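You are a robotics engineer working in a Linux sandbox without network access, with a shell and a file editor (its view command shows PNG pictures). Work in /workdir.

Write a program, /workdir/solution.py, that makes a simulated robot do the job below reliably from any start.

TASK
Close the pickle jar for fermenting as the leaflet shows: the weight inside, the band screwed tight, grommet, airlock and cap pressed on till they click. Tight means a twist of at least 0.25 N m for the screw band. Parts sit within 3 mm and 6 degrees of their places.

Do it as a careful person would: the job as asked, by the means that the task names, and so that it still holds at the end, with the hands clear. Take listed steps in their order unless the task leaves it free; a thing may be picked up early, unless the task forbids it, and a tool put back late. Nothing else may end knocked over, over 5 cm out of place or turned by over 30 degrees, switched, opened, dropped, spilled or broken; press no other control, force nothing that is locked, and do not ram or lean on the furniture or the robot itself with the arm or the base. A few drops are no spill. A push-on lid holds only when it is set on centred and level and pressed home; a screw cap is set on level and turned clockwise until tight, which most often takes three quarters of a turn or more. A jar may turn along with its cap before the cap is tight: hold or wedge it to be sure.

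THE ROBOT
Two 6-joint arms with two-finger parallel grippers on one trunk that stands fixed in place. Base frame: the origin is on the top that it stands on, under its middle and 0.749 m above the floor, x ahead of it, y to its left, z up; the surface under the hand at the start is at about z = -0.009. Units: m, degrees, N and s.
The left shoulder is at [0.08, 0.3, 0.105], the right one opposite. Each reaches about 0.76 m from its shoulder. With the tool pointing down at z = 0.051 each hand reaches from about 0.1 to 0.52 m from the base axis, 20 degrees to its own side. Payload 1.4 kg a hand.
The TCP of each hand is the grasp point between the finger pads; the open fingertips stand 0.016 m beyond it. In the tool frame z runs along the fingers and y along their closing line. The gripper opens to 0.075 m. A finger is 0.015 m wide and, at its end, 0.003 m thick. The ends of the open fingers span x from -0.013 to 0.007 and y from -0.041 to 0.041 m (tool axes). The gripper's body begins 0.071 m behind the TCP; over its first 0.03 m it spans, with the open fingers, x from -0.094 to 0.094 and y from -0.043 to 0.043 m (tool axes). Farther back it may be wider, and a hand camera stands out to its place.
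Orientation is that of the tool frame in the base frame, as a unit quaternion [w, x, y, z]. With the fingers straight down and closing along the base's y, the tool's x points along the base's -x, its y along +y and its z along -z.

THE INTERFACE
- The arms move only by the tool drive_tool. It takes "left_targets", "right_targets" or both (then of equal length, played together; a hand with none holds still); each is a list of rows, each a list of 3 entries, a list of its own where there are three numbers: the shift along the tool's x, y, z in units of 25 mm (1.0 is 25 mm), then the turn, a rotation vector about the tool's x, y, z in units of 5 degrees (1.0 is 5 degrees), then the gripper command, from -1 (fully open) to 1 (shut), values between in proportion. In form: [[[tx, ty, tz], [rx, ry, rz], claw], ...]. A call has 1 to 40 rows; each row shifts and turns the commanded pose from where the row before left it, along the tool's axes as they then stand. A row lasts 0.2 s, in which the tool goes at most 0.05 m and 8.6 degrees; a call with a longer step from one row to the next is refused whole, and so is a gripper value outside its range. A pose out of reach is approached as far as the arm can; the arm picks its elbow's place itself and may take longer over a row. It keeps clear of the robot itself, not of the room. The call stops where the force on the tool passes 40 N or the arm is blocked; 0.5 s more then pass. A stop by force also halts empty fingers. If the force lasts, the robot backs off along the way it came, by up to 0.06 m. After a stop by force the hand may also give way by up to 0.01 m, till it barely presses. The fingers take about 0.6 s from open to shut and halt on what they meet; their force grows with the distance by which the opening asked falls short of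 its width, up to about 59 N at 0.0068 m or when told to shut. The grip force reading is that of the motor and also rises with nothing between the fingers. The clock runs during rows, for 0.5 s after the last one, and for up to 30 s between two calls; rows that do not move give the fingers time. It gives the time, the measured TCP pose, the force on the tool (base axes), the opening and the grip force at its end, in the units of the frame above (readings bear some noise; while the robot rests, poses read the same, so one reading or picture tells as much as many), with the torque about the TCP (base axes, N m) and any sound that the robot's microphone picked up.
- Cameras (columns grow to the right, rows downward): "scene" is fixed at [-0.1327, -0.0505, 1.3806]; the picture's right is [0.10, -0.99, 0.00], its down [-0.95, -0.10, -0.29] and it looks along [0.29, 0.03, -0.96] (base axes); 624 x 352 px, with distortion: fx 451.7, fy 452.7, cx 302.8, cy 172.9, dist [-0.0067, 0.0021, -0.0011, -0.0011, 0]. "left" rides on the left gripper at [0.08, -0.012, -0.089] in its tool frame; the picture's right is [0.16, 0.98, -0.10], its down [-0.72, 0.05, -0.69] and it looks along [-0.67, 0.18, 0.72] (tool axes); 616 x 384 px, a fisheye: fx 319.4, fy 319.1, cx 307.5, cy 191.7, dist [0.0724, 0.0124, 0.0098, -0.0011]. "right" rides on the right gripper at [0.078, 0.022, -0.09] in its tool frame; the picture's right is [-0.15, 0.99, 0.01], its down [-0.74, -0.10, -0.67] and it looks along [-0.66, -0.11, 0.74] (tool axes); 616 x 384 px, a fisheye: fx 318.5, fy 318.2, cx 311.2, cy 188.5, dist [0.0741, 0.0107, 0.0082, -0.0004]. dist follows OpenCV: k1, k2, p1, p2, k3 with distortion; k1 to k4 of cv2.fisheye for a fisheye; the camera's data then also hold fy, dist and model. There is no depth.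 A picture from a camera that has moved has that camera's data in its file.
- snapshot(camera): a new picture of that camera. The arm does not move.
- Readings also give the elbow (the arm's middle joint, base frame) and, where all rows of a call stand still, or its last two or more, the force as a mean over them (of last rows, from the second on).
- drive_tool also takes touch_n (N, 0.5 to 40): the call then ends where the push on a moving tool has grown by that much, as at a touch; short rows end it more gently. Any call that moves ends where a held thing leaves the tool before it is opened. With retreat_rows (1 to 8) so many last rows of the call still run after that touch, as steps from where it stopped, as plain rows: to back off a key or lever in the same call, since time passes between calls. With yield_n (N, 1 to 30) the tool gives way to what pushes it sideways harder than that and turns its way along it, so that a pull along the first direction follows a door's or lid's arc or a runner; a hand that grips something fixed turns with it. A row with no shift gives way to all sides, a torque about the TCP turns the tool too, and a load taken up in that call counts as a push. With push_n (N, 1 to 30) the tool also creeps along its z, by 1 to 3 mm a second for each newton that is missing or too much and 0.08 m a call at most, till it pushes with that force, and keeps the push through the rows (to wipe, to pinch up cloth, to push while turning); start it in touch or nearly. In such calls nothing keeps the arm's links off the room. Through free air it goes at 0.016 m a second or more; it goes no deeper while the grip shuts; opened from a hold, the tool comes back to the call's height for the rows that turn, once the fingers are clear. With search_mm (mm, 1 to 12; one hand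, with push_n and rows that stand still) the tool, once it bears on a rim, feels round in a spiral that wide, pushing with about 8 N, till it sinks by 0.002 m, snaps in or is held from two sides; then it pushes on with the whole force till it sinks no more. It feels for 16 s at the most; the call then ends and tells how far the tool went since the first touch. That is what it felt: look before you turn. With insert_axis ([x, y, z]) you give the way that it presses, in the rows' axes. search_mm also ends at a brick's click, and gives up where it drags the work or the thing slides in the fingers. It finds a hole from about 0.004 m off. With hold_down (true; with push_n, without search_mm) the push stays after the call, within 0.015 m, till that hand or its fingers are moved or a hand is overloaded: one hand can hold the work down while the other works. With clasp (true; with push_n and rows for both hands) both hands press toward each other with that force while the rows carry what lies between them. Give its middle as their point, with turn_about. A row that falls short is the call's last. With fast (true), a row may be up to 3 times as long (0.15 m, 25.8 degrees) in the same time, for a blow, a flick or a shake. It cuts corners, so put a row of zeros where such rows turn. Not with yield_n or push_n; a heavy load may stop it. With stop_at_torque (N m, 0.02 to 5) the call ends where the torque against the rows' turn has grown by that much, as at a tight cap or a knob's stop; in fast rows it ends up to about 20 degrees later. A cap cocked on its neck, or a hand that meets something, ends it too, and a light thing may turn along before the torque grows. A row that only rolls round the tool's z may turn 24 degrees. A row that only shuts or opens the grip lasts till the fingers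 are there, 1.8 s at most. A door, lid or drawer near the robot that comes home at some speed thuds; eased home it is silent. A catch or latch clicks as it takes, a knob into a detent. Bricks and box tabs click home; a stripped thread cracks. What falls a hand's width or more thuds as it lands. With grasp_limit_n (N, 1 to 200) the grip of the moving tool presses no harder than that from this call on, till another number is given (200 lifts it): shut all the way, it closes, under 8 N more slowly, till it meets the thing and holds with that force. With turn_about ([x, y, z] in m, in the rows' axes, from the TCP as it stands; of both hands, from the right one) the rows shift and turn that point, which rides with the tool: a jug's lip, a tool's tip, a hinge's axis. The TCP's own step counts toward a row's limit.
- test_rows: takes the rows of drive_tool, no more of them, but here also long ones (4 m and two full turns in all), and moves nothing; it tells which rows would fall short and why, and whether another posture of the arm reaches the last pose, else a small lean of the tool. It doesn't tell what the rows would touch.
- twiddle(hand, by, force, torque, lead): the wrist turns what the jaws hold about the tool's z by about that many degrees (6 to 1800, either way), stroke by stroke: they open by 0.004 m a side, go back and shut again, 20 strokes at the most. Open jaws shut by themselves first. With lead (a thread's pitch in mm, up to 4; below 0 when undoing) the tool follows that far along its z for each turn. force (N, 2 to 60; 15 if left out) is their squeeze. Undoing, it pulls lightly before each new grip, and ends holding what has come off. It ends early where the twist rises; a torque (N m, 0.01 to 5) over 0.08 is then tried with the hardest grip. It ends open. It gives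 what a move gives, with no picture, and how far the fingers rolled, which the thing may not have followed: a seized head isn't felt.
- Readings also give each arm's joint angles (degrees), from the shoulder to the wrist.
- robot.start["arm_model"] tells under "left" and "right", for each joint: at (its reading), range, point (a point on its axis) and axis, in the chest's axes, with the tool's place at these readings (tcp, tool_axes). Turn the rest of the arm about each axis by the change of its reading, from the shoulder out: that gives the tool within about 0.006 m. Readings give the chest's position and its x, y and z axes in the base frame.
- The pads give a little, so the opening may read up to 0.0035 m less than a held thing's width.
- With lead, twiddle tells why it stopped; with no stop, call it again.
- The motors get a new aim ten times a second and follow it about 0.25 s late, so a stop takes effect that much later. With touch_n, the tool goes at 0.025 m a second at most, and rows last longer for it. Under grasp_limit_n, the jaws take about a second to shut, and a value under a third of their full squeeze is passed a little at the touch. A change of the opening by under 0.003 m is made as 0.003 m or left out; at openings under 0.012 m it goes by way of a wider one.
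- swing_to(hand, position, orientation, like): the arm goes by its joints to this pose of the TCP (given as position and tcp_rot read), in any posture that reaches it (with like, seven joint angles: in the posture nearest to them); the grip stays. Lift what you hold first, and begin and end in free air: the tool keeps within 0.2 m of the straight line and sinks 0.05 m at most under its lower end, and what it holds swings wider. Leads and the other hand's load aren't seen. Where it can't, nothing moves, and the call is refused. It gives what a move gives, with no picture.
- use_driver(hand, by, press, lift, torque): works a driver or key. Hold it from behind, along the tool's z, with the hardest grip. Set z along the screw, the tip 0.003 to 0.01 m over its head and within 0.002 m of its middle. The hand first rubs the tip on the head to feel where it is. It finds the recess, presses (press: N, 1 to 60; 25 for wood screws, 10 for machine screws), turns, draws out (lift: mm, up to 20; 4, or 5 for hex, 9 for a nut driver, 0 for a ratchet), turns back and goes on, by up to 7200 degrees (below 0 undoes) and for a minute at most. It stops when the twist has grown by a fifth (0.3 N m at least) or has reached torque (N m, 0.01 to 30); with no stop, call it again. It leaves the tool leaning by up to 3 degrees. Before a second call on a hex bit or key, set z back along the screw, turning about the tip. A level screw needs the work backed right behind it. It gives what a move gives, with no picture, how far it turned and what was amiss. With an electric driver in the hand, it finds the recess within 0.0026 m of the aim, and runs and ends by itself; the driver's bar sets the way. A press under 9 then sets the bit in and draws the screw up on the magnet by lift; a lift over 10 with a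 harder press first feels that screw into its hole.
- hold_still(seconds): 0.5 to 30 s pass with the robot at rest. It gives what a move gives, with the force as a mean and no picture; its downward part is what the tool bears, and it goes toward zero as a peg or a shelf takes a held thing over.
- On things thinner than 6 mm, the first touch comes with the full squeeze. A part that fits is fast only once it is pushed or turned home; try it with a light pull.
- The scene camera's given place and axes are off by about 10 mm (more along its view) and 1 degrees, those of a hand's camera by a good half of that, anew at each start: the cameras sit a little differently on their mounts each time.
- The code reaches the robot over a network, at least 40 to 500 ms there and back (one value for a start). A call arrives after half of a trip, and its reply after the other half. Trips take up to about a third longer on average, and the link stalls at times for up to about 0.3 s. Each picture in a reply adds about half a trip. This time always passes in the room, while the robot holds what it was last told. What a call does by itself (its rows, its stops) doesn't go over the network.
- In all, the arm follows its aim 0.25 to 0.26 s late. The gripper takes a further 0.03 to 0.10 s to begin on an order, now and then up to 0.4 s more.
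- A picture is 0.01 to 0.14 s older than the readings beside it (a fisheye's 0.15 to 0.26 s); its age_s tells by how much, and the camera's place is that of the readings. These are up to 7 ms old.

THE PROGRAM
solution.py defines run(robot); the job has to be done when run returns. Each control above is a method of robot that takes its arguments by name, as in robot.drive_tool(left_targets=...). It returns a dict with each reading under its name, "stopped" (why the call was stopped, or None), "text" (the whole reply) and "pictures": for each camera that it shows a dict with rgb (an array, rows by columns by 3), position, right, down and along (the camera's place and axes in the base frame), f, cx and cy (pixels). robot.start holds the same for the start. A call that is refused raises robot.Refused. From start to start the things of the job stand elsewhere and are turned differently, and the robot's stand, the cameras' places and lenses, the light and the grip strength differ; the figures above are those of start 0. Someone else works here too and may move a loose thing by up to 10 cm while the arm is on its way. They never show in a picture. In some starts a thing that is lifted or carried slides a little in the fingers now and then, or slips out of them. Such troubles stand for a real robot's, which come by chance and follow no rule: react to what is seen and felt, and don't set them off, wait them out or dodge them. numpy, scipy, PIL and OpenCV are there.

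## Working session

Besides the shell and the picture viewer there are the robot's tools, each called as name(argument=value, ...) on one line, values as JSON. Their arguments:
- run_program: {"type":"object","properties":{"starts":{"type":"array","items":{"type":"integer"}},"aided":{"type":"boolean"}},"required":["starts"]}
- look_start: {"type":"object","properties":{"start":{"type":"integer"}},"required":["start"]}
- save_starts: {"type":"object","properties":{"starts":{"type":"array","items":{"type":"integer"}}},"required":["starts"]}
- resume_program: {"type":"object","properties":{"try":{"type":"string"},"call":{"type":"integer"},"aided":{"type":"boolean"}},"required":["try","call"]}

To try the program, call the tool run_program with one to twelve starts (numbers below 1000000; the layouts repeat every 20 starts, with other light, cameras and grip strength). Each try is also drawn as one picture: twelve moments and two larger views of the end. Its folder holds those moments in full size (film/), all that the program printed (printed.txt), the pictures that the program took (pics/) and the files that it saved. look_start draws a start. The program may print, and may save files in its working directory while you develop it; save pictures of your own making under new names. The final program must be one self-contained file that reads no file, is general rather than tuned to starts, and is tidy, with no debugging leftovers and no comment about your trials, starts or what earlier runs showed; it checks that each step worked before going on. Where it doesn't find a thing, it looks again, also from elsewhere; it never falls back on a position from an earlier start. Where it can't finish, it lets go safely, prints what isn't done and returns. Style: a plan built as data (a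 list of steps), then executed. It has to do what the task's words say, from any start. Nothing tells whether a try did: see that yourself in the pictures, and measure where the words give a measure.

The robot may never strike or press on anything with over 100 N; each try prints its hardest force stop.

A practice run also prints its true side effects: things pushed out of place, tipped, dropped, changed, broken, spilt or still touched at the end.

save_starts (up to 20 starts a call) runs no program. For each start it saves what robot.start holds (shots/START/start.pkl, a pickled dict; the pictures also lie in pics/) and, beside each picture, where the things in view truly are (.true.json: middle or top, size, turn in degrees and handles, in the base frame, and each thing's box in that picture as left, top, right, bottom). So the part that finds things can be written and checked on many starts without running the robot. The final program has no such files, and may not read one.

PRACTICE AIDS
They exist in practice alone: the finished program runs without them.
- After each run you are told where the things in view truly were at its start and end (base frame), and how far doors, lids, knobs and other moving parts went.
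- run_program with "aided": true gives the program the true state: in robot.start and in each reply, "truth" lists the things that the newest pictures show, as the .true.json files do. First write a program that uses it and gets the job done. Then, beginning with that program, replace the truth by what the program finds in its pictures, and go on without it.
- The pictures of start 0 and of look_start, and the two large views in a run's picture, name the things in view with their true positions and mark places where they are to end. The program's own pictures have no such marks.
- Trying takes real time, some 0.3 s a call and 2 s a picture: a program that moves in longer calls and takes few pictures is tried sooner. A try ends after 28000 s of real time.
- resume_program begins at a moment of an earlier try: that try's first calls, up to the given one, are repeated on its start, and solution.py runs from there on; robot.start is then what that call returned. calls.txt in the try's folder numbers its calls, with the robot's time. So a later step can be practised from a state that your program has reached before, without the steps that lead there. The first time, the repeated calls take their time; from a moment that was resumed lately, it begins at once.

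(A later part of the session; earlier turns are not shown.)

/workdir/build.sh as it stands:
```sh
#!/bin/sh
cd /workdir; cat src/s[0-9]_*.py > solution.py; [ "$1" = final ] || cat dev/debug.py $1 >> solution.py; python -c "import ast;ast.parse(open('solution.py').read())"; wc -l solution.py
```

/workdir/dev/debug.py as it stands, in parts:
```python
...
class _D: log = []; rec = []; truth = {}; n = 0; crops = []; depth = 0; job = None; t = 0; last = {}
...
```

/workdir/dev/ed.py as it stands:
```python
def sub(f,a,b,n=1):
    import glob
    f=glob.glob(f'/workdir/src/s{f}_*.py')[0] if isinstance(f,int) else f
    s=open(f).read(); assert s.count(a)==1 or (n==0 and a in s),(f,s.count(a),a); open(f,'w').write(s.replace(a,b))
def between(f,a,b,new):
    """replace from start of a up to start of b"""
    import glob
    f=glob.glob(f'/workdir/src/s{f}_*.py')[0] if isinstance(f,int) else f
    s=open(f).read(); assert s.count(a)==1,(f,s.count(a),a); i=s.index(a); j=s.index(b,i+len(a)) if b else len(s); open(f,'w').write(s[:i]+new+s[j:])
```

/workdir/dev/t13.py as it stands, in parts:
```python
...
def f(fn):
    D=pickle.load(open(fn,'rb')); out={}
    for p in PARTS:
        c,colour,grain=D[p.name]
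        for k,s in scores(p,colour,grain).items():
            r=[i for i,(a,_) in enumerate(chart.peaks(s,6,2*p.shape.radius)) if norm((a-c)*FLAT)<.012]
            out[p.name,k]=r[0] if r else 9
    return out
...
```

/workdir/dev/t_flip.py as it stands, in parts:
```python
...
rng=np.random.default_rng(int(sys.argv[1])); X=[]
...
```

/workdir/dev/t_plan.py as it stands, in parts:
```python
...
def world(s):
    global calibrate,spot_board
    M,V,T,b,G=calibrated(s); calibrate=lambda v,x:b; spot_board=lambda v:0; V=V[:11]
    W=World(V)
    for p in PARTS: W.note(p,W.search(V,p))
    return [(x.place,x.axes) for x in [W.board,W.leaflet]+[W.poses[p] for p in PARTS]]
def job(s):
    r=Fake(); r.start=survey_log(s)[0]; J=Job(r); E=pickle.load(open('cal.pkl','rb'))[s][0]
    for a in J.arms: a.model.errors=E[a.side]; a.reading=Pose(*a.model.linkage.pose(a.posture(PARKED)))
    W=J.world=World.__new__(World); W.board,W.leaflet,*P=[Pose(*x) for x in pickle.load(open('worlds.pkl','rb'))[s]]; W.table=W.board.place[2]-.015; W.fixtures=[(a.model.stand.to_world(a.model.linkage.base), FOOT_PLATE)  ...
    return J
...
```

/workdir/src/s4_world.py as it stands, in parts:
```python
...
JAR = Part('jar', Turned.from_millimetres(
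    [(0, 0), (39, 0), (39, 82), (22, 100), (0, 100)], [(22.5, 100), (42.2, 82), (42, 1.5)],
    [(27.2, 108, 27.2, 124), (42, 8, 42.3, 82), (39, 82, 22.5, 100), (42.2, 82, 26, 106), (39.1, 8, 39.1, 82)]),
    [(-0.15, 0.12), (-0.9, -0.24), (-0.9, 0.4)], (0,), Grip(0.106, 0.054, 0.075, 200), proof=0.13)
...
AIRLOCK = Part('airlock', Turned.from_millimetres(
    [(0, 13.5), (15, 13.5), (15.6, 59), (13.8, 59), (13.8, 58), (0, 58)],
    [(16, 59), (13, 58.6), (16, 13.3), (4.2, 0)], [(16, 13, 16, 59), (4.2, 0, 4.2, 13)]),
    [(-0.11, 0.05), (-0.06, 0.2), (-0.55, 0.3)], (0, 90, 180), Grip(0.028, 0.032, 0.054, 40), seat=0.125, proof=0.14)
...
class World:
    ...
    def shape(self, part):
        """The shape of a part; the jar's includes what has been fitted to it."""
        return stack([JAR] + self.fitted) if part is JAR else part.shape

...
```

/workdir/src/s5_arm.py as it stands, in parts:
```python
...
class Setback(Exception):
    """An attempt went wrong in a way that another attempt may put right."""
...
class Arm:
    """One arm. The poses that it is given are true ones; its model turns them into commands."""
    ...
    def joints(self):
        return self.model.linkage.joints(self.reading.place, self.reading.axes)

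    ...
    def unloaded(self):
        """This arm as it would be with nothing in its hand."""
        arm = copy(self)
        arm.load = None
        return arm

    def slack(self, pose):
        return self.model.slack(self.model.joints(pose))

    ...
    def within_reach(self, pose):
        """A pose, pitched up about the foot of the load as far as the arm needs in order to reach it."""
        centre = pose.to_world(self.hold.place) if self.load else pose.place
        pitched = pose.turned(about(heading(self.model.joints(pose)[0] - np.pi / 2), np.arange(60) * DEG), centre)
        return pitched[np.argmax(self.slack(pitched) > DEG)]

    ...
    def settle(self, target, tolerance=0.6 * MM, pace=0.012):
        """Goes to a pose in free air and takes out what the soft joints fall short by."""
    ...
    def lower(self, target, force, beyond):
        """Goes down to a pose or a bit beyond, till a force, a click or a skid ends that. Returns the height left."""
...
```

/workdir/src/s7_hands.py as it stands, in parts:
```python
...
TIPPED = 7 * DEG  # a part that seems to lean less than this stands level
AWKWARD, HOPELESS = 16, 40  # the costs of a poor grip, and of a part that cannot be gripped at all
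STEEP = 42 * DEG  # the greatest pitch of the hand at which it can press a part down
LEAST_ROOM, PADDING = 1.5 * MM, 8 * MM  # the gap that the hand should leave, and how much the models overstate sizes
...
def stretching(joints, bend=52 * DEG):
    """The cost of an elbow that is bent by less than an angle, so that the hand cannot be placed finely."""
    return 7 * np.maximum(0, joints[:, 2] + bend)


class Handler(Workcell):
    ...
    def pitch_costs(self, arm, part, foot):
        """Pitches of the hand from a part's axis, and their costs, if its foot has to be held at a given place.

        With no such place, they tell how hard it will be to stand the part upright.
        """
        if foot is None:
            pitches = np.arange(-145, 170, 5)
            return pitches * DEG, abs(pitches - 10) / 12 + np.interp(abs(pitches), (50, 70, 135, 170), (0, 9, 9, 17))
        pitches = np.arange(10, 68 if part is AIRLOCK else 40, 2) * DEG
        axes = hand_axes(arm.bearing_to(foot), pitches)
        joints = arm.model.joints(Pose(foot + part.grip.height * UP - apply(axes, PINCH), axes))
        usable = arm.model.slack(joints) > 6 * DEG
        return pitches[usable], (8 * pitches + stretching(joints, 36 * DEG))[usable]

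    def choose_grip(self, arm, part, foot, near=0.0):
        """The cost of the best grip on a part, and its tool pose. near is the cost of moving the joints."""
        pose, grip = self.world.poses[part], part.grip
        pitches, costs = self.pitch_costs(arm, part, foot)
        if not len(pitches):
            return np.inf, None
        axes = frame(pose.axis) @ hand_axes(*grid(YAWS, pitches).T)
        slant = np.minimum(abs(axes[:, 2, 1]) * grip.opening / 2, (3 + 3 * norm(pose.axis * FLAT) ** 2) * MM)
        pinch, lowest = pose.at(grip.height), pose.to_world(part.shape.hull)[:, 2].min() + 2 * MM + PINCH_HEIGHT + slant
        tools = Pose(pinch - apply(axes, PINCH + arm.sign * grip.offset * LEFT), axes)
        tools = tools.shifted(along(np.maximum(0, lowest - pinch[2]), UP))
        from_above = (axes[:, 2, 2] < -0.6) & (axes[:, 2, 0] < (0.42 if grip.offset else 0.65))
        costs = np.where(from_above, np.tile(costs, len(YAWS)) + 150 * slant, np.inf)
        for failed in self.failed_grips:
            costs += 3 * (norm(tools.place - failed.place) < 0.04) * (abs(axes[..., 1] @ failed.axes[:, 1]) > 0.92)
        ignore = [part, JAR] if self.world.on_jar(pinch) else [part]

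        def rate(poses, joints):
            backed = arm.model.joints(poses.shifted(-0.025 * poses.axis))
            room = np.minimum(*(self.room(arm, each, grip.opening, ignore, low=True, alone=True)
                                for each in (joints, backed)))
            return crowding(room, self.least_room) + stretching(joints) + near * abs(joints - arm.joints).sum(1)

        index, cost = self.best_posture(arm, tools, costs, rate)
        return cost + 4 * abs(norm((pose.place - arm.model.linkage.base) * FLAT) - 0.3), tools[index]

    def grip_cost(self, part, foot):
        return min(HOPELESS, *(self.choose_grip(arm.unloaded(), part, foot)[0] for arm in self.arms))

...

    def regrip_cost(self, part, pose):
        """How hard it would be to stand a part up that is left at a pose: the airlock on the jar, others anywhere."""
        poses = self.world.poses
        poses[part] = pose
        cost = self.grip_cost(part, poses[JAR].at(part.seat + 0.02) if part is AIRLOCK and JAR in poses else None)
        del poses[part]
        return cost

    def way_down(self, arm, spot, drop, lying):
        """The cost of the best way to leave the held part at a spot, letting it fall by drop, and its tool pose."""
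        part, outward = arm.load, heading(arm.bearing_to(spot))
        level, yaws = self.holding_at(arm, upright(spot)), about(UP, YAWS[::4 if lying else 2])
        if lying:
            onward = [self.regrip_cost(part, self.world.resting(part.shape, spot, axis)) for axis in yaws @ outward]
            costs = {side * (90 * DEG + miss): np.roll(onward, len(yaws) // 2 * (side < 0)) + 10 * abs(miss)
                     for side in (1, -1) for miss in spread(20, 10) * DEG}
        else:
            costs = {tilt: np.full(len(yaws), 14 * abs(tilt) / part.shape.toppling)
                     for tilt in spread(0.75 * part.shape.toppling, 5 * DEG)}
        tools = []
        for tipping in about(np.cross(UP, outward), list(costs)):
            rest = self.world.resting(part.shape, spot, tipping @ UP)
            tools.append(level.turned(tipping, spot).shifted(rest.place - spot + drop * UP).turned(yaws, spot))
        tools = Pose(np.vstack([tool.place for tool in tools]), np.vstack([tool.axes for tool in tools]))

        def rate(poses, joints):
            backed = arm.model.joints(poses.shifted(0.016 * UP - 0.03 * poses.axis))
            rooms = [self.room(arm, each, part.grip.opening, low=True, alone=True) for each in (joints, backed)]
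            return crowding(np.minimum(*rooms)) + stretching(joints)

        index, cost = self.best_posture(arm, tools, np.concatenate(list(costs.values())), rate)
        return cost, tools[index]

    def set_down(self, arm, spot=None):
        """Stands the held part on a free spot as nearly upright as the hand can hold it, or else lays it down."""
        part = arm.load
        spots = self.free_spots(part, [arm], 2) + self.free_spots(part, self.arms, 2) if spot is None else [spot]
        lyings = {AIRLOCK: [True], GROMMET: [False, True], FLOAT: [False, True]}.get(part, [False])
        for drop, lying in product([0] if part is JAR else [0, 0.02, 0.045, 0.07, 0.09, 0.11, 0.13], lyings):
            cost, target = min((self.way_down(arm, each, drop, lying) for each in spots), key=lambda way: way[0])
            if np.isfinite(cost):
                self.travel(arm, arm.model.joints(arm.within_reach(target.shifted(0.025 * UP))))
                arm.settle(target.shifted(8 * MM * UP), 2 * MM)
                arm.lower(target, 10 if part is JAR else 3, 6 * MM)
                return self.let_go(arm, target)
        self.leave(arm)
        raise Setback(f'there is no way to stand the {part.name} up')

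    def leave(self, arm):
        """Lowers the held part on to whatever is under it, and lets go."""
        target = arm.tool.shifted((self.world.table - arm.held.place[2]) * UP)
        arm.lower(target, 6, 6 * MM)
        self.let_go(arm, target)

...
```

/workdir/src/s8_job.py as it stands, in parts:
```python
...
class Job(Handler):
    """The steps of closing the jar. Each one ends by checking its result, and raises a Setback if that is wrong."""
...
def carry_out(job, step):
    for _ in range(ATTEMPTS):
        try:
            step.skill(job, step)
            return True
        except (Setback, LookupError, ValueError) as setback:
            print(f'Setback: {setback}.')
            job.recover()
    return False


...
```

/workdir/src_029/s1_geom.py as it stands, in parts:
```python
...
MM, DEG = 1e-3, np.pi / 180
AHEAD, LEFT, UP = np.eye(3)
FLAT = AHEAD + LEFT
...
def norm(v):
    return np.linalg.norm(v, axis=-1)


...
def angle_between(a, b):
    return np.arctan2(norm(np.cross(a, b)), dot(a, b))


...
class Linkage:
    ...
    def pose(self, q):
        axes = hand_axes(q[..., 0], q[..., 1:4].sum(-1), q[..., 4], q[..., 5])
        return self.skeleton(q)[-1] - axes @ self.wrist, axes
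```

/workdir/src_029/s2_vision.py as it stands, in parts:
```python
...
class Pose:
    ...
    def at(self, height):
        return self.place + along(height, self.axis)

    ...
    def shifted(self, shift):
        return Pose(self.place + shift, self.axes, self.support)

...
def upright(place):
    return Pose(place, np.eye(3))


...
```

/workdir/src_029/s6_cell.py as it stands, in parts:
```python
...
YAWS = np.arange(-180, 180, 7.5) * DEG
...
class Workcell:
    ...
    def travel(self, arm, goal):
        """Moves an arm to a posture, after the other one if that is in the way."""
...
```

```bash
cd /workdir/dev && cat > e.py <<'EOF'
from ed import *
sub(7,'''        usable = arm.model.slack(joints) > 6 * DEG
        return pitches[usable], (8 * pitches + stretching(joints, 36 * DEG))[usable]
''','''        usable = arm.model.slack(joints) > 6 * DEG
        overreach = max(0, norm((foot - arm.model.linkage.base) * FLAT) - FINE_REACH) * (part not in (JAR, AIRLOCK))
        return pitches[usable], (8 * pitches + stretching(joints, 36 * DEG))[usable] + 150 * overreach
''')
sub(7,'''STEEP = 42 * DEG''','''FINE_REACH = 0.44  # how far from its base an arm can fit a part finely
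STEEP = 42 * DEG''')
sub(7,'''np.tile(costs, len(YAWS)) + 150 * slant, np.inf)''','''np.tile(costs, len(YAWS)) + 150 * slant + 20 * axes[:, 2, 1] ** 4, np.inf)''')
between(7,'''    def regrip_cost(self, part, pose):''','''    def way_down(''','''    def regrip_cost(self, part, pose):
        """How hard it would be to go on with a part left at a pose: to the jar, or first to stand it up."""
        poses = self.world.poses
        ready = JAR in poses and (part is AIRLOCK or angle_between(pose.axis, UP) < TIPPED)
        poses[part] = pose
        cost = self.grip_cost(part, poses[JAR].at(part.seat + 0.02) if ready else None)
        del poses[part]
        return cost

''')
sub(7,'''            costs = {tilt: np.full(len(yaws), 14 * abs(tilt) / part.shape.toppling)
''','''            onward = self.regrip_cost(part, upright(spot))
            costs = {tilt: np.full(len(yaws), onward + 14 * abs(tilt) / part.shape.toppling)
''')
sub(7,'''                self.travel(arm, arm.model.joints(arm.within_reach(target.shifted(0.025 * UP))))
                arm.settle(target.shifted(8 * MM * UP), 2 * MM)
                arm.lower(target, 10 if part is JAR else 3, 6 * MM)
''','''                hover, force = (0.02, 10) if part is JAR else (8 * MM, 3)
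                self.travel(arm, arm.model.joints(arm.within_reach(target.shifted((hover + 0.017) * UP))))
                arm.settle(target.shifted(hover * UP), 2 * MM)
                arm.lower(target, force, 6 * MM)
''')
sub(7,'''    def leave(self, arm):''','''    def free_hands(self, keep=None):
        """Sets down what the hands hold, except for one small part."""
        for arm in self.arms:
            if arm.load is JAR or arm.load not in (None, keep):
                self.set_down(arm)

    def leave(self, arm):''')
sub(7,'''                return arm
            if arm.load:
                self.set_down(arm)
        if part not in self.world.poses:''','''                return arm
        self.free_hands()
        if part not in self.world.poses:''')
sub(8,'''        try:
            step.skill(job, step)
''','''        try:
            job.free_hands(keep=step.part)
            step.skill(job, step)
''')
EOF
python e.py && awk 'length>120' ../src/*.py; cat t_flip.py | head -30; (timeout 570 python t_plan.py 13 8 18 0 6 11 9 1 > /tmp/plan.txt 2>&1; cat /tmp/plan.txt)
```

```text
src=open('t_plan.py').read()
src=src.replace("def one(s):\n","def one(x):\n    s,pi,rest,yaw,where=x\n").replace("out=[f'{s}']","out=[f'{s} {PARTS[pi].name} {rest} {where}']")
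i=src.index("        out.append(str((W.poses[JAR]"); j=src.index("    except Setback")
src=src[:i]+'''        p=PARTS[pi]; st=[t for t in PLAN if t.part is p][0]
        for t in PLAN[2:PLAN.index(st)]: del W.poses[t.part]; W.fitted.append(t.part)
        W.poses[p]=W.resting(p.shape,W.poses[JAR].place+np.r_[where,0],np.cos(rest*DEG)*UP+np.sin(rest*DEG)*heading(yaw*DEG))
        J.fetch(p,W.poses[JAR].at(st.clearance))
'''+src[j:src.index("if __name__")]
exec(src)
rng=np.random.default_rng(int(sys.argv[1])); X=[]
for i,p in enumerate(PARTS):
    for r in p.rests[1:]:
        if len(sys.argv)>2 and p.name.split()[-1] not in sys.argv[2:]: continue
        for k in range(int(os.environ.get('K',2))): X.append((int(rng.integers(20)),i,r,rng.uniform(0,360),(rng.uniform(.08,.16)*heading(rng.uniform(0,3.5))[:2]).round(2)))
pmap(one,X)
8 [ 30 -18] ja:r32 ->[25 18]t0 we:l10 ri:l10 li:l14 ba:l10 gr:l10 ai:l24 fl:l24 ca:l34 43s
13 [28 16] ja:l30 ->[ 33 -13]t0 we:r10 ri:r30 li:NONE li:l-10 ->[21  0]t0 li:r10 ba:NONE ba:l10 ->[21  0]t0 ba:r10 gr:NONE gr:l10 ->[23  0]t0 gr:r10 ai:r12 fl:r20 ca:r16 58s
18 [44 13] ja:l18 ->[25 -9]t0 we:l20 ri:r10 li:r10 ba:l20 gr:r10 ai:r14 fl:r24 ca:r20 41s
0 [30 16] we:NONE we:l-5 ->[24 -1]t0 we:l10 ri:l10 li:l10 ba:l10 gr:l10 ai:l12 fl:l28 ca:l18 50s
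6 [41  5] ja:l20 ->[33 12]t0 we:l14 ri:l12 li:NONE li:l-5 ->[21  0]t0 li:l14 ba:l14 gr:l14 ai:l20 fl:l26 ca:l26 49s
11 [ 23 -18] ja:r22 ->[25 11]t0 we:l10 ri:l10 li:l10 ba:l10 gr:l10 ai:l16 fl:l24 ca:l20 44s
9 [18 18] ja:l10 ->[27  8]t0 we:l12 ri:r16 li:l10 ba:l12 gr:l12 ai:r22 fl:r28 ca:r26 43s
1 [31 10] ja:l10 ->[25  6]t0 we:l10 ri:l10 li:l10 ba:l10 gr:l10 ai:l16 fl:r26 ca:r24 40s
```

```bash
cd /workdir/dev && cat > inj4.py <<'EOF'

_MAXCALLS = 1500
class _F: rng = None; n = 0
def _maybe(p):
    _F.rng = _F.rng or np.random.default_rng(int(abs(_D.rec[0][2]['left_position'][2]) * 1e4) * 1000 + int(abs(_D.rec[0][2]['right_position'][2]) * 1e4))
    if _D.job and _D.job.world and _F.n < 9 and _F.rng.random() < p:
        _F.n += 1
        raise Setback('INJECTED ' + '<'.join(f.name for f in _tb.extract_stack()[::-1] if f.name[0] != '_' and f.name != 'g')[:70])
_settle, _pursue = Arm.settle, Job.pursue
def _se(self, *a, **k):
    _settle(self, *a, **k); _maybe(0.07)
def _pu(self, *a):
    _maybe(0.05); _pursue(self, *a)
Arm.settle, Job.pursue = _se, _pu
EOF
(python t_plan.py 2 3 4 5 7 10 12 14 15 16 17 19 > /tmp/plan.txt 2>&1; python t_flip.py 5 > /tmp/flip.txt 2>&1) &
cd .. && ./build.sh dev/inj4.py; python /tmp/unused.py 2>&1 | tail -3
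```

```text
2359 solution.py
arg _sight tilt
arg edges view
undefined []
```

run_program(starts=[278,273,280,284,285,286,287,290,291,292,295,297], aided=true)

```text
start 278: the program ran to its end; ended at 1006 s after 567 calls; force stops 0; side effects: none; picture: runs/034_start278/film.png
truly, at the start (base frame, m): pickle jar middle [0.446, 0.125, 0.075], turned -87.0 degrees; glass weight middle [0.275, 0.292, 0.024], turned -139.0 degrees; sealing ring middle [0.281, 0.023, 0.017], turned 162.0 degrees; vented lid middle [0.385, 0.015, 0.017], turned 160.0 degrees; airlock float middle [0.439, 0.05, 0.028], turned 122.0 degrees; screw band middle [0.363, 0.288, 0.023], turned 97.0 degrees; grommet middle [0.272, 0.09, 0.02], turned -118.0 degrees; airlock middle [0.384, -0.061, 0.046], turned -93.0 degrees; airlock cap middle [0.356, -0.172, 0.019], turned -7.0 degrees; pickling leaflet middle [0.588, -0.209, 0.131], turned -96.0 degrees; pickling board middle [0.34, 0.061, 0.014], turned -93.0 degrees
truly, at the end (base frame, m): pickle jar middle [0.249, -0.091, 0.075], turned -137.0 degrees; glass weight middle [0.248, -0.09, 0.122], turned 142.0 degrees; vented lid middle [0.248, -0.091, 0.138], turned 160.0 degrees; screw band middle [0.249, -0.091, 0.136], turned -175.0 degrees; grommet middle [0.249, -0.091, 0.144], turned -157.0 degrees; airlock middle [0.249, -0.091, 0.167], turned -104.0 degrees; airlock cap middle [0.249, -0.091, 0.194], turned 110.0 degrees; vinegar cruet middle [0.122, -0.735, 0.07], turned -97.0 degrees; cruet stand middle [0.229, -0.809, 0.013], turned -97.0 degrees
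365 Setback: INJECTED close_on<grasp<take<fetch<present<snap_on<press_in<carry_out<run<run<<.
567 The jar is closed.

start 273: the program ran to its end; ended at 1256 s after 685 calls; force stops 0; side effects: none; picture: runs/034_start273/film.png
truly, at the start (base frame, m): pickle jar middle [0.285, 0.157, 0.069], turned -104.0 degrees; glass weight middle [0.2, 0.036, 0.019], turned -171.0 degrees; sealing ring middle [0.368, 0.146, 0.011], turned -179.0 degrees; vented lid middle [0.147, 0.208, 0.012], turned -129.0 degrees; airlock float middle [0.2, -0.115, 0.007], turned 45.0 degrees; screw band middle [0.314, 0.378, 0.017], turned 154.0 degrees; grommet middle [0.38, 0.284, 0.014], turned 178.0 degrees; airlock middle [0.333, 0.045, 0.041], turned -90.0 degrees; airlock cap middle [0.391, -0.01, 0.013], turned 144.0 degrees; pickling board middle [0.282, 0.165, 0.008], turned -90.0 degrees; pickling leaflet middle [0.565, -0.044, 0.125], turned -88.0 degrees; vinegar cruet middle [0.208, -0.631, 0.064], turned -87.0 degrees; cruet stand middle [0.326, -0.684, 0.007], turned -87.0 degrees
truly, at the end (base frame, m): pickle jar middle [0.34, -0.124, 0.054], turned -135.0 degrees; glass weight middle [0.341, -0.124, 0.102], turned 151.0 degrees; vented lid middle [0.341, -0.124, 0.117], turned 84.0 degrees; screw band middle [0.34, -0.124, 0.115], turned -150.0 degrees; grommet middle [0.341, -0.124, 0.123], turned 87.0 degrees; airlock middle [0.341, -0.124, 0.147], turned -109.0 degrees; airlock cap middle [0.341, -0.124, 0.173], turned 148.0 degrees; vinegar cruet middle [0.208, -0.631, 0.064], turned -87.0 degrees; cruet stand middle [0.326, -0.684, 0.007], turned -87.0 degrees; pickling board middle [0.282, 0.165, 0.008], turned -90.0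 degrees
80 Setback: INJECTED present<put_in<lay_in<carry_out<run<run<<module>.
97 Setback: INJECTED tap<seek<put_in<lay_in<carry_out<run<run<<module>.
158 Setback: INJECTED present<put_in<lay_in<carry_out<run<run<<module>.
167 Setback: INJECTED present<put_in<lay_in<carry_out<run<run<<module>.
177 Setback: INJECTED present<put_in<lay_in<carry_out<run<run<<module>.
186 Setback: INJECTED present<put_in<lay_in<carry_out<run<run<<module>.
292 Setback: INJECTED travel<watch<views_of_top<inspect<put_in<lay_in<carry_out<run<run<<mod.
349 Setback: INJECTED travel<watch<present<start_thread<screw_on<carry_out<run<run<<module>.
363 Setback: INJECTED present<start_thread<screw_on<carry_out<run<run<<module>.
685 The jar is closed.

start 280: the program ran to its end; ended at 1089 s after 529 calls; force stops 0; side effects: none; picture: runs/034_start280/film.png
truly, at the start (base frame, m): pickle jar middle [0.297, 0.159, 0.068], turned -97.0 degrees; glass weight middle [0.21, 0.342, 0.018], turned 156.0 degrees; sealing ring middle [0.296, 0.003, 0.01], turned 32.0 degrees; vented lid middle [0.429, 0.248, 0.011], turned -178.0 degrees; airlock float middle [0.214, 0.107, 0.021], turned -91.0 degrees; screw band middle [0.329, 0.305, 0.016], turned 35.0 degrees; grommet middle [0.223, -0.087, -0.002], turned 134.0 degrees; airlock middle [0.374, 0.048, 0.04], turned -89.0 degrees; airlock cap middle [0.44, 0.055, 0.012], turned 63.0 degrees; pickling board middle [0.322, 0.167, 0.007], turned -89.0 degrees; pickling leaflet middle [0.607, -0.125, 0.124], turned -87.0 degrees; vinegar cruet middle [0.252, -0.61, 0.063], turned -113.0 degrees; cruet stand middle [0.353, -0.702, 0.006], turned -88.0 degrees
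truly, at the end (base frame, m): pickle jar middle [0.3, 0.159, 0.068], turned -105.0 degrees; vented lid middle [0.3, 0.159, 0.132], turned 149.0 degrees; screw band middle [0.3, 0.159, 0.129], turned 171.0 degrees; grommet middle [0.3, 0.159, 0.137], turned -164.0 degrees; airlock middle [0.3, 0.159, 0.161], turned -96.0 degrees; airlock cap middle [0.3, 0.159, 0.187], turned 48.0 degrees; vinegar cruet middle [0.252, -0.61, 0.063], turned -113.0 degrees; cruet stand middle [0.353, -0.702, 0.006], turned -88.0 degrees; pickling board middle [0.322, 0.167, 0.007], turned -89.0 degrees
27 Setback: INJECTED travel<grasp<take<fetch<present<put_in<lay_in<carry_out<run<run<<modul.
38 Setback: INJECTED travel<set_down<rearrange<fetch<present<put_in<lay_in<carry_out<run<ru.
40 Setback: INJECTED set_down<free_hands<fetch<present<put_in<lay_in<carry_out<run<run<<mod.
209 Setback: INJECTED close_on<grasp<take<fetch<present<start_thread<screw_on<carry_out<run<.
439 Setback: INJECTED present<put_in<drop_in<carry_out<run<run<<module>.
497 Setback: INJECTED travel<watch<present<snap_on<press_in<carry_out<run<run<<module>.
497 Setback: INJECTED travel<present<snap_on<press_in<carry_out<run<run<<module>.
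529 The jar is closed.

start 284: the program ran to its end; ended at 1050 s after 514 calls; force stops 0; side effects: none; picture: runs/034_start284/film.png
truly, at the start (base frame, m): pickle jar middle [0.153, 0.052, 0.07], turned -140.0 degrees; glass weight middle [0.459, 0.18, 0.005], turned -53.0 degrees; sealing ring middle [0.359, 0.238, -0.003], turned 159.0 degrees; vented lid middle [0.348, -0.089, 0.013], turned -60.0 degrees; airlock float middle [-0.018, -0.113, 0.004], turned 61.0 degrees; screw band middle [0.449, 0.04, 0.018], turned -13.0 degrees; grommet middle [0.266, 0.194, 0.015], turned -57.0 degrees; airlock middle [0.227, -0.15, 0.042], turned -116.0 degrees; airlock cap middle [0.293, -0.198, 0.014], turned -96.0 degrees; pickling leaflet middle [0.358, -0.344, 0.126], turned -126.0 degrees; pickling board middle [0.258, -0.023, 0.009], turned -126.0 degrees
truly, at the end (base frame, m): pickle jar middle [0.249, 0.018, 0.07], turned -173.0 degrees; vented lid middle [0.249, 0.018, 0.134], turned -26.0 degrees; airlock float middle [-0.157, 0.066, 0.004], turned 173.0 degrees; screw band middle [0.249, 0.018, 0.131], turned 123.0 degrees; airlock middle [0.249, 0.018, 0.163], turned -63.0 degrees; airlock cap middle [0.294, -0.198, 0.014], turned -96.0 degrees; pickling leaflet middle [0.358, -0.344, 0.126], turned -126.0 degrees
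33 Setback: INJECTED close_on<grasp<take<fetch<station_jar<carry_out<run<run<<module>.
179 Setback: INJECTED travel<present<put_in<lay_in<carry_out<run<run<<module>.
205 Setback: INJECTED travel<watch<views_of_top<inspect<put_in<lay_in<carry_out<run<run<<mod.
327 Setback: INJECTED travel<watch<views_of_top<inspect<screw_on<carry_out<run<run<<module>.
417 Setback: INJECTED close_on<grasp<take<fetch<present<snap_on<press_in<carry_out<run<run<<.
417 Setback: INJECTED travel<grasp<take<fetch<present<snap_on<press_in<carry_out<run<run<<mo.
476 Setback: the airlock float slipped out of the fingers.
483 Setback: INJECTED travel<grasp<take<rearrange<fetch<present<put_in<drop_in<carry_out<run.
496 Setback: there is no free way for the arm.
496 Setback: there is no free way for the arm.
496 Setback: there is no free way for the arm.
496 Setback: there is no free way for the arm.
496 Setback: there is no free way for the arm.
496 Setback: there is no free way for the arm.
514 Not done: put the float into the airlock; press the cap on the airlock

start 285: the program ran to its end; ended at 1363 s after 665 calls; force stops 0; side effects: none; picture: runs/034_start285/film.png
truly, at the start (base frame, m): pickle jar middle [0.339, 0.068, 0.072], turned 31.0 degrees; glass weight middle [0.397, 0.242, 0.022], turned 38.0 degrees; sealing ring middle [0.429, 0.14, 0.014], turned -134.0 degrees; airlock float middle [0.407, 0.073, 0.025], turned 63.0 degrees; screw band middle [0.209, 0.065, 0.02], turned -166.0 degrees; grommet middle [0.277, -0.1, 0.017], turned 121.0 degrees; airlock middle [0.371, -0.097, 0.044], turned -87.0 degrees; airlock cap middle [0.407, -0.167, 0.016], turned 16.0 degrees; pickling leaflet middle [0.606, -0.124, 0.128], turned -83.0 degrees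; pickling board middle [0.314, 0.02, 0.011], turned -87.0 degrees
truly, at the end (base frame, m): pickle jar middle [0.316, 0.024, 0.072], turned 10.0 degrees; glass weight middle [0.317, 0.023, 0.12], turned -12.0 degrees; vented lid middle [0.316, 0.023, 0.135], turned 82.0 degrees; screw band middle [0.316, 0.024, 0.133], turned -19.0 degrees; grommet middle [0.316, 0.023, 0.141], turned 150.0 degrees; airlock middle [0.316, 0.023, 0.165], turned -103.0 degrees; airlock cap middle [0.316, 0.023, 0.191], turned 44.0 degrees; vinegar cruet middle [0.27, -0.75, 0.067], turned -104.0 degrees; cruet stand middle [0.379, -0.761, 0.01], turned -86.0 degrees
147 Setback: INJECTED tap<seek<put_in<lay_in<carry_out<run<run<<module>.
393 Setback: INJECTED park<make_way<grasp<take<fetch<present<snap_on<press_in<carry_out<run<.
393 Setback: INJECTED park<make_way<grasp<take<fetch<present<snap_on<press_in<carry_out<run<.
479 Setback: INJECTED present<snap_on<press_in<carry_out<run<run<<module>.
484 Setback: INJECTED travel<watch<present<snap_on<press_in<carry_out<run<run<<module>.
521 Setback: the arm was stopped on its way.
665 The jar is closed.

start 286: the program ran to its end; ended at 958 s after 571 calls; force stops 0; side effects: none; picture: runs/034_start286/film.png
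truly, at the start (base frame, m): pickle jar middle [0.4, 0.05, 0.075], turned 164.0 degrees; glass weight middle [0.099, -0.143, 0.024], turned -144.0 degrees; sealing ring middle [0.189, -0.071, 0.017], turned -111.0 degrees; vented lid middle [0.268, 0.043, 0.017], turned 165.0 degrees; airlock float middle [0.196, 0.119, 0.028], turned -134.0 degrees; screw band middle [0.132, 0.073, 0.02], turned -66.0 degrees; grommet middle [0.295, -0.029, 0.02], turned 76.0 degrees; airlock middle [0.24, -0.128, 0.046], turned 89.0 degrees; airlock cap middle [0.287, -0.151, 0.019], turned -118.0 degrees; pickling leaflet middle [0.379, -0.306, 0.13], turned -125.0 degrees; pickling board middle [0.261, 0.0, 0.014], turned -122.0 degrees
truly, at the end (base frame, m): pickle jar middle [0.382, 0.092, 0.075], turned 164.0 degrees; vented lid middle [0.383, 0.091, 0.138], turned 112.0 degrees; screw band middle [0.382, 0.092, 0.136], turned -113.0 degrees; grommet middle [0.383, 0.091, 0.144], turned 129.0 degrees; airlock middle [0.383, 0.091, 0.167], turned 89.0 degrees; airlock cap middle [0.383, 0.091, 0.194], turned -98.0 degrees; pickling leaflet middle [0.379, -0.306, 0.13], turned -125.0 degrees
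195 Setback: INJECTED travel<watch<views_of_top<inspect<put_in<lay_in<carry_out<run<run<<mod.
398 Setback: INJECTED close_on<grasp<take<fetch<present<snap_on<press_in<carry_out<run<run<<.
462 Setback: INJECTED close_on<grasp<take<fetch<present<put_in<drop_in<carry_out<run<run<<mo.
486 Setback: INJECTED travel<watch<present<put_in<drop_in<carry_out<run<run<<module>.
571 The jar is closed.

start 287: the program ran to its end; ended at 1313 s after 621 calls; force stops 0; side effects: none; picture: runs/034_start287/film.png
truly, at the start (base frame, m): pickle jar middle [0.394, 0.193, 0.069], turned -67.0 degrees; glass weight middle [0.137, 0.14, 0.013], turned -36.0 degrees; sealing ring middle [0.318, 0.394, -0.004], turned -134.0 degrees; vented lid middle [0.154, 0.321, 0.012], turned -82.0 degrees; airlock float middle [0.234, -0.104, 0.022], turned -50.0 degrees; screw band middle [0.185, 0.247, 0.017], turned 24.0 degrees; grommet middle [0.321, 0.165, 0.014], turned -147.0 degrees; airlock middle [0.346, 0.004, 0.041], turned -87.0 degrees; airlock cap middle [0.372, -0.123, 0.008], turned -7.0 degrees; pickling board middle [0.289, 0.121, 0.008], turned -87.0 degrees; pickling leaflet middle [0.562, -0.097, 0.125], turned -86.0 degrees; vinegar cruet middle [0.207, -0.66, 0.064], turned -87.0 degrees; cruet stand middle [0.326, -0.713, 0.007], turned -87.0 degrees
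truly, at the end (base frame, m): pickle jar middle [0.22, 0.033, 0.069], turned -132.0 degrees; glass weight middle [0.221, 0.032, 0.117], turned 179.0 degrees; vented lid middle [0.22, 0.033, 0.133], turned -163.0 degrees; screw band middle [0.22, 0.033, 0.13], turned -126.0 degrees; grommet middle [0.22, 0.033, 0.138], turned 179.0 degrees; airlock middle [0.22, 0.033, 0.162], turned -86.0 degrees; airlock cap middle [0.22, 0.033, 0.188], turned 7.0 degrees; vinegar cruet middle [0.207, -0.66, 0.064], turned -87.0 degrees; cruet stand middle [0.326, -0.713, 0.007], turned -87.0 degrees; pickling board middle [0.289, 0.121, 0.008], turned -87.0 degrees
107 Setback: INJECTED close_on<grasp<take<fetch<present<put_in<lay_in<carry_out<run<run<<mod.
132 Setback: INJECTED present<put_in<lay_in<carry_out<run<run<<module>.
171 Setback: INJECTED close_on<grasp<take<rearrange<fetch<present<put_in<lay_in<carry_out<ru.
176 Setback: INJECTED close_on<grasp<take<rearrange<fetch<present<put_in<lay_in<carry_out<ru.
200 Setback: there is no way to grip the vented lid.
259 Setback: INJECTED travel<present<put_in<lay_in<carry_out<run<run<<module>.
357 Setback: INJECTED regrip_band<screw_on<carry_out<run<run<<module>.
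621 The jar is closed.

start 290: the program ran to its end; ended at 945 s after 545 calls; force stops 0; side effects: none; picture: runs/034_start290/film.png
truly, at the start (base frame, m): pickle jar middle [0.229, 0.039, 0.077], turned -13.0 degrees; glass weight middle [0.195, 0.319, 0.018], turned 12.0 degrees; sealing ring middle [0.167, 0.169, 0.019], turned -63.0 degrees; vented lid middle [0.288, 0.297, 0.019], turned -67.0 degrees; airlock float middle [0.241, -0.154, 0.03], turned -134.0 degrees; screw band middle [0.361, 0.054, 0.025], turned 83.0 degrees; grommet middle [0.179, -0.047, 0.022], turned -86.0 degrees; airlock middle [0.339, -0.053, 0.048], turned -93.0 degrees; airlock cap middle [0.281, -0.202, 0.006], turned -70.0 degrees; pickling leaflet middle [0.549, -0.145, 0.133], turned -87.0 degrees; pickling board middle [0.281, 0.064, 0.016], turned -86.0 degrees
truly, at the end (base frame, m): pickle jar middle [0.23, 0.039, 0.077], turned -19.0 degrees; glass weight middle [0.23, 0.038, 0.124], turned -31.0 degrees; vented lid middle [0.23, 0.039, 0.14], turned -140.0 degrees; screw band middle [0.23, 0.039, 0.138], turned -129.0 degrees; grommet middle [0.23, 0.039, 0.146], turned -91.0 degrees; airlock middle [0.23, 0.039, 0.17], turned -74.0 degrees; airlock cap middle [0.23, 0.039, 0.196], turned -96.0 degrees; vinegar cruet middle [0.181, -0.749, 0.072], turned -44.0 degrees; cruet stand middle [0.318, -0.781, 0.015], turned -87.0 degrees
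131 Setback: INJECTED tap<seek<put_in<lay_in<carry_out<run<run<<module>.
208 Setback: INJECTED close_on<grasp<take<fetch<present<start_thread<screw_on<carry_out<run<.
210 Setback: INJECTED travel<grasp<take<fetch<present<start_thread<screw_on<carry_out<run<ru.
438 Setback: INJECTED park<make_way<grasp<take<fetch<present<put_in<drop_in<carry_out<run<ru.
438 Setback: INJECTED park<make_way<grasp<take<fetch<present<put_in<drop_in<carry_out<run<ru.
444 Setback: INJECTED close_on<grasp<take<fetch<present<put_in<drop_in<carry_out<run<run<<mo.
545 The jar is closed.

start 291: the program ran to its end; ended at 872 s after 522 calls; force stops 0; side effects: none; picture: runs/034_start291/film.png
truly, at the start (base frame, m): pickle jar middle [0.226, -0.187, 0.067], turned 154.0 degrees; glass weight middle [0.143, 0.023, 0.025], turned 96.0 degrees; sealing ring middle [0.392, 0.309, 0.017], turned -86.0 degrees; vented lid middle [0.374, 0.095, 0.018], turned 106.0 degrees; airlock float middle [0.217, 0.22, 0.028], turned 119.0 degrees; screw band middle [0.379, 0.228, 0.023], turned 97.0 degrees; grommet middle [0.226, -0.03, 0.02], turned 70.0 degrees; airlock middle [0.317, -0.023, 0.047], turned -91.0 degrees; airlock cap middle [0.357, -0.069, 0.019], turned 103.0 degrees; pickling leaflet middle [0.525, -0.111, 0.131], turned -93.0 degrees; pickling board middle [0.268, 0.098, 0.014], turned -91.0 degrees
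truly, at the end (base frame, m): pickle jar middle [0.243, 0.103, 0.075], turned -161.0 degrees; vented lid middle [0.244, 0.102, 0.139], turned 25.0 degrees; screw band middle [0.243, 0.103, 0.136], turned -130.0 degrees; grommet middle [0.244, 0.102, 0.144], turned 79.0 degrees; airlock middle [0.244, 0.102, 0.168], turned -137.0 degrees; airlock cap middle [0.244, 0.102, 0.194], turned 101.0 degrees; vinegar cruet middle [0.034, -0.639, 0.07], turned -48.0 degrees; cruet stand middle [0.204, -0.695, 0.013], turned -112.0 degrees; cruet leaflet middle [0.469, -0.779, 0.131], turned -93.0 degrees
81 Setback: INJECTED present<put_in<lay_in<carry_out<run<run<<module>.
116 Setback: INJECTED travel<watch<views_of_top<inspect<put_in<lay_in<carry_out<run<run<<mod.
379 Setback: INJECTED close_on<grasp<take<fetch<present<snap_on<press_in<carry_out<run<run<<.
522 The jar is closed.

start 292: the program ran to its end; ended at 1231 s after 654 calls; force stops 0; side effects: none; picture: runs/034_start292/film.png
truly, at the start (base frame, m): pickle jar middle [0.293, -0.085, 0.074], turned -32.0 degrees; glass weight middle [0.44, 0.006, 0.024], turned -130.0 degrees; sealing ring middle [0.221, 0.157, 0.016], turned 90.0 degrees; vented lid middle [0.31, 0.215, 0.002], turned -58.0 degrees; airlock float middle [0.453, -0.086, 0.027], turned 7.0 degrees; screw band middle [0.406, 0.213, 0.016], turned -8.0 degrees; grommet middle [0.203, 0.074, 0.019], turned 35.0 degrees; airlock middle [0.396, -0.169, 0.046], turned -86.0 degrees; airlock cap middle [0.455, -0.13, 0.018], turned 138.0 degrees; pickling leaflet middle [0.614, -0.2, 0.13], turned -87.0 degrees; pickling board middle [0.338, -0.053, 0.013], turned -86.0 degrees
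truly, at the end (base frame, m): pickle jar middle [0.268, -0.043, 0.074], turned -52.0 degrees; glass weight middle [0.27, -0.044, 0.122], turned -156.0 degrees; vented lid middle [0.268, -0.043, 0.138], turned -42.0 degrees; screw band middle [0.268, -0.043, 0.135], turned 87.0 degrees; grommet middle [0.268, -0.043, 0.143], turned 51.0 degrees; airlock middle [0.268, -0.043, 0.167], turned -58.0 degrees; airlock cap middle [0.268, -0.043, 0.193], turned 167.0 degrees; vinegar cruet middle [0.247, -0.795, 0.069], turned -87.0 degrees
31 Setback: INJECTED close_on<grasp<take<fetch<station_jar<carry_out<run<run<<module>.
129 Setback: INJECTED travel<present<put_in<lay_in<carry_out<run<run<<module>.
217 Setback: INJECTED close_on<grasp<take<fetch<present<start_thread<screw_on<carry_out<run<.
234 Setback: INJECTED travel<watch<present<start_thread<screw_on<carry_out<run<run<<module>.
258 Setback: INJECTED park<start_thread<screw_on<carry_out<run<run<<module>.
388 Setback: INJECTED travel<grasp<take<fetch<present<snap_on<press_in<carry_out<run<run<<mo.
414 Setback: INJECTED set_down<rearrange<fetch<present<snap_on<press_in<carry_out<run<run<<m.
463 Setback: INJECTED tap<seek<press_held<snap_on<press_in<carry_out<run<run<<module>.
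549 Setback: INJECTED close_on<grasp<take<fetch<present<put_in<drop_in<carry_out<run<run<<mo.
654 The jar is closed.

start 295: the program ran to its end; ended at 1217 s after 621 calls; force stops 0; side effects: none; picture: runs/034_start295/film.png
truly, at the start (base frame, m): pickle jar middle [0.268, -0.153, 0.07], turned 24.0 degrees; glass weight middle [0.268, 0.187, 0.019], turned 37.0 degrees; sealing ring middle [0.409, 0.017, 0.012], turned -36.0 degrees; vented lid middle [0.383, 0.253, -0.003], turned -25.0 degrees; airlock float middle [0.21, -0.032, 0.023], turned -149.0 degrees; screw band middle [0.422, 0.099, 0.018], turned 69.0 degrees; grommet middle [0.359, -0.094, 0.015], turned 12.0 degrees; airlock middle [0.366, -0.18, 0.041], turned -98.0 degrees; airlock cap middle [0.3, -0.313, -0.001], turned -1.0 degrees; pickling leaflet middle [0.584, -0.229, 0.126], turned -95.0 degrees; pickling board middle [0.334, -0.054, 0.009], turned -98.0 degrees
truly, at the end (base frame, m): pickle jar middle [0.273, 0.038, 0.07], turned 33.0 degrees; glass weight middle [0.274, 0.038, 0.117], turned 43.0 degrees; vented lid middle [0.273, 0.038, 0.133], turned -78.0 degrees; screw band middle [0.273, 0.038, 0.131], turned -88.0 degrees; grommet middle [0.273, 0.038, 0.139], turned 39.0 degrees; airlock middle [0.273, 0.038, 0.163], turned -62.0 degrees; airlock cap middle [0.273, 0.038, 0.189], turned 153.0 degrees; vinegar cruet middle [0.097, -0.749, 0.065], turned -64.0 degrees; end cap middle [0.327, 0.776, 0.004], turned -98.0 degrees
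209 Setback: INJECTED close_on<grasp<take<fetch<present<start_thread<screw_on<carry_out<run<.
211 Setback: INJECTED travel<grasp<take<fetch<present<start_thread<screw_on<carry_out<run<ru.
252 Setback: INJECTED park<start_thread<screw_on<carry_out<run<run<<module>.
621 The jar is closed.

start 297: the program ran to its end; ended at 1242 s after 596 calls; force stops 0; side effects: none; picture: runs/034_start297/film.png
truly, at the start (base frame, m): pickle jar middle [0.286, -0.033, 0.07], turned -138.0 degrees; glass weight middle [0.325, -0.15, 0.019], turned -6.0 degrees; sealing ring middle [0.235, 0.223, 0.006], turned 113.0 degrees; vented lid middle [0.233, 0.106, 0.012], turned -142.0 degrees; airlock float middle [0.399, -0.058, 0.023], turned 128.0 degrees; screw band middle [0.325, 0.169, 0.018], turned 74.0 degrees; grommet middle [0.438, -0.081, 0.015], turned 3.0 degrees; airlock middle [0.402, -0.155, 0.041], turned -91.0 degrees; airlock cap middle [0.409, -0.261, 0.014], turned -115.0 degrees; pickling leaflet middle [0.617, -0.291, 0.125], turned -92.0 degrees; pickling board middle [0.354, -0.033, 0.009], turned -91.0 degrees
truly, at the end (base frame, m): pickle jar middle [0.28, -0.001, 0.07], turned -141.0 degrees; glass weight middle [0.279, -0.003, 0.117], turned 16.0 degrees; vented lid middle [0.28, -0.002, 0.133], turned -175.0 degrees; airlock float middle [0.28, -0.002, 0.172], turned 69.0 degrees; screw band middle [0.28, -0.001, 0.131], turned -139.0 degrees; grommet middle [0.28, -0.002, 0.139], turned 86.0 degrees; airlock middle [0.28, -0.002, 0.162], turned -60.0 degrees; airlock cap middle [0.28, -0.002, 0.189], turned -39.0 degrees; rack upright middle [0.38, 0.766, 0.065], turned -91.0 degrees; vinegar cruet middle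 [0.167, -0.822, 0.065], turned -90.0 degrees
113 Setback: INJECTED travel<present<put_in<lay_in<carry_out<run<run<<module>.
138 Setback: the sealing ring is not in its place.
142 Setback: INJECTED park<make_way<grasp<take<fetch<present<put_in<lay_in<carry_out<run<run.
363 Setback: INJECTED travel<grasp<take<fetch<present<snap_on<press_in<carry_out<run<run<<mo.
422 Setback: INJECTED park<make_way<grasp<take<fetch<present<snap_on<press_in<carry_out<run<.
439 Setback: INJECTED travel<watch<present<snap_on<press_in<carry_out<run<run<<module>.
442 Setback: INJECTED travel<watch<present<snap_on<press_in<carry_out<run<run<<module>.
547 Setback: INJECTED travel<grasp<take<fetch<present<snap_on<press_in<carry_out<run<run<<mo.
596 The jar is closed.
```

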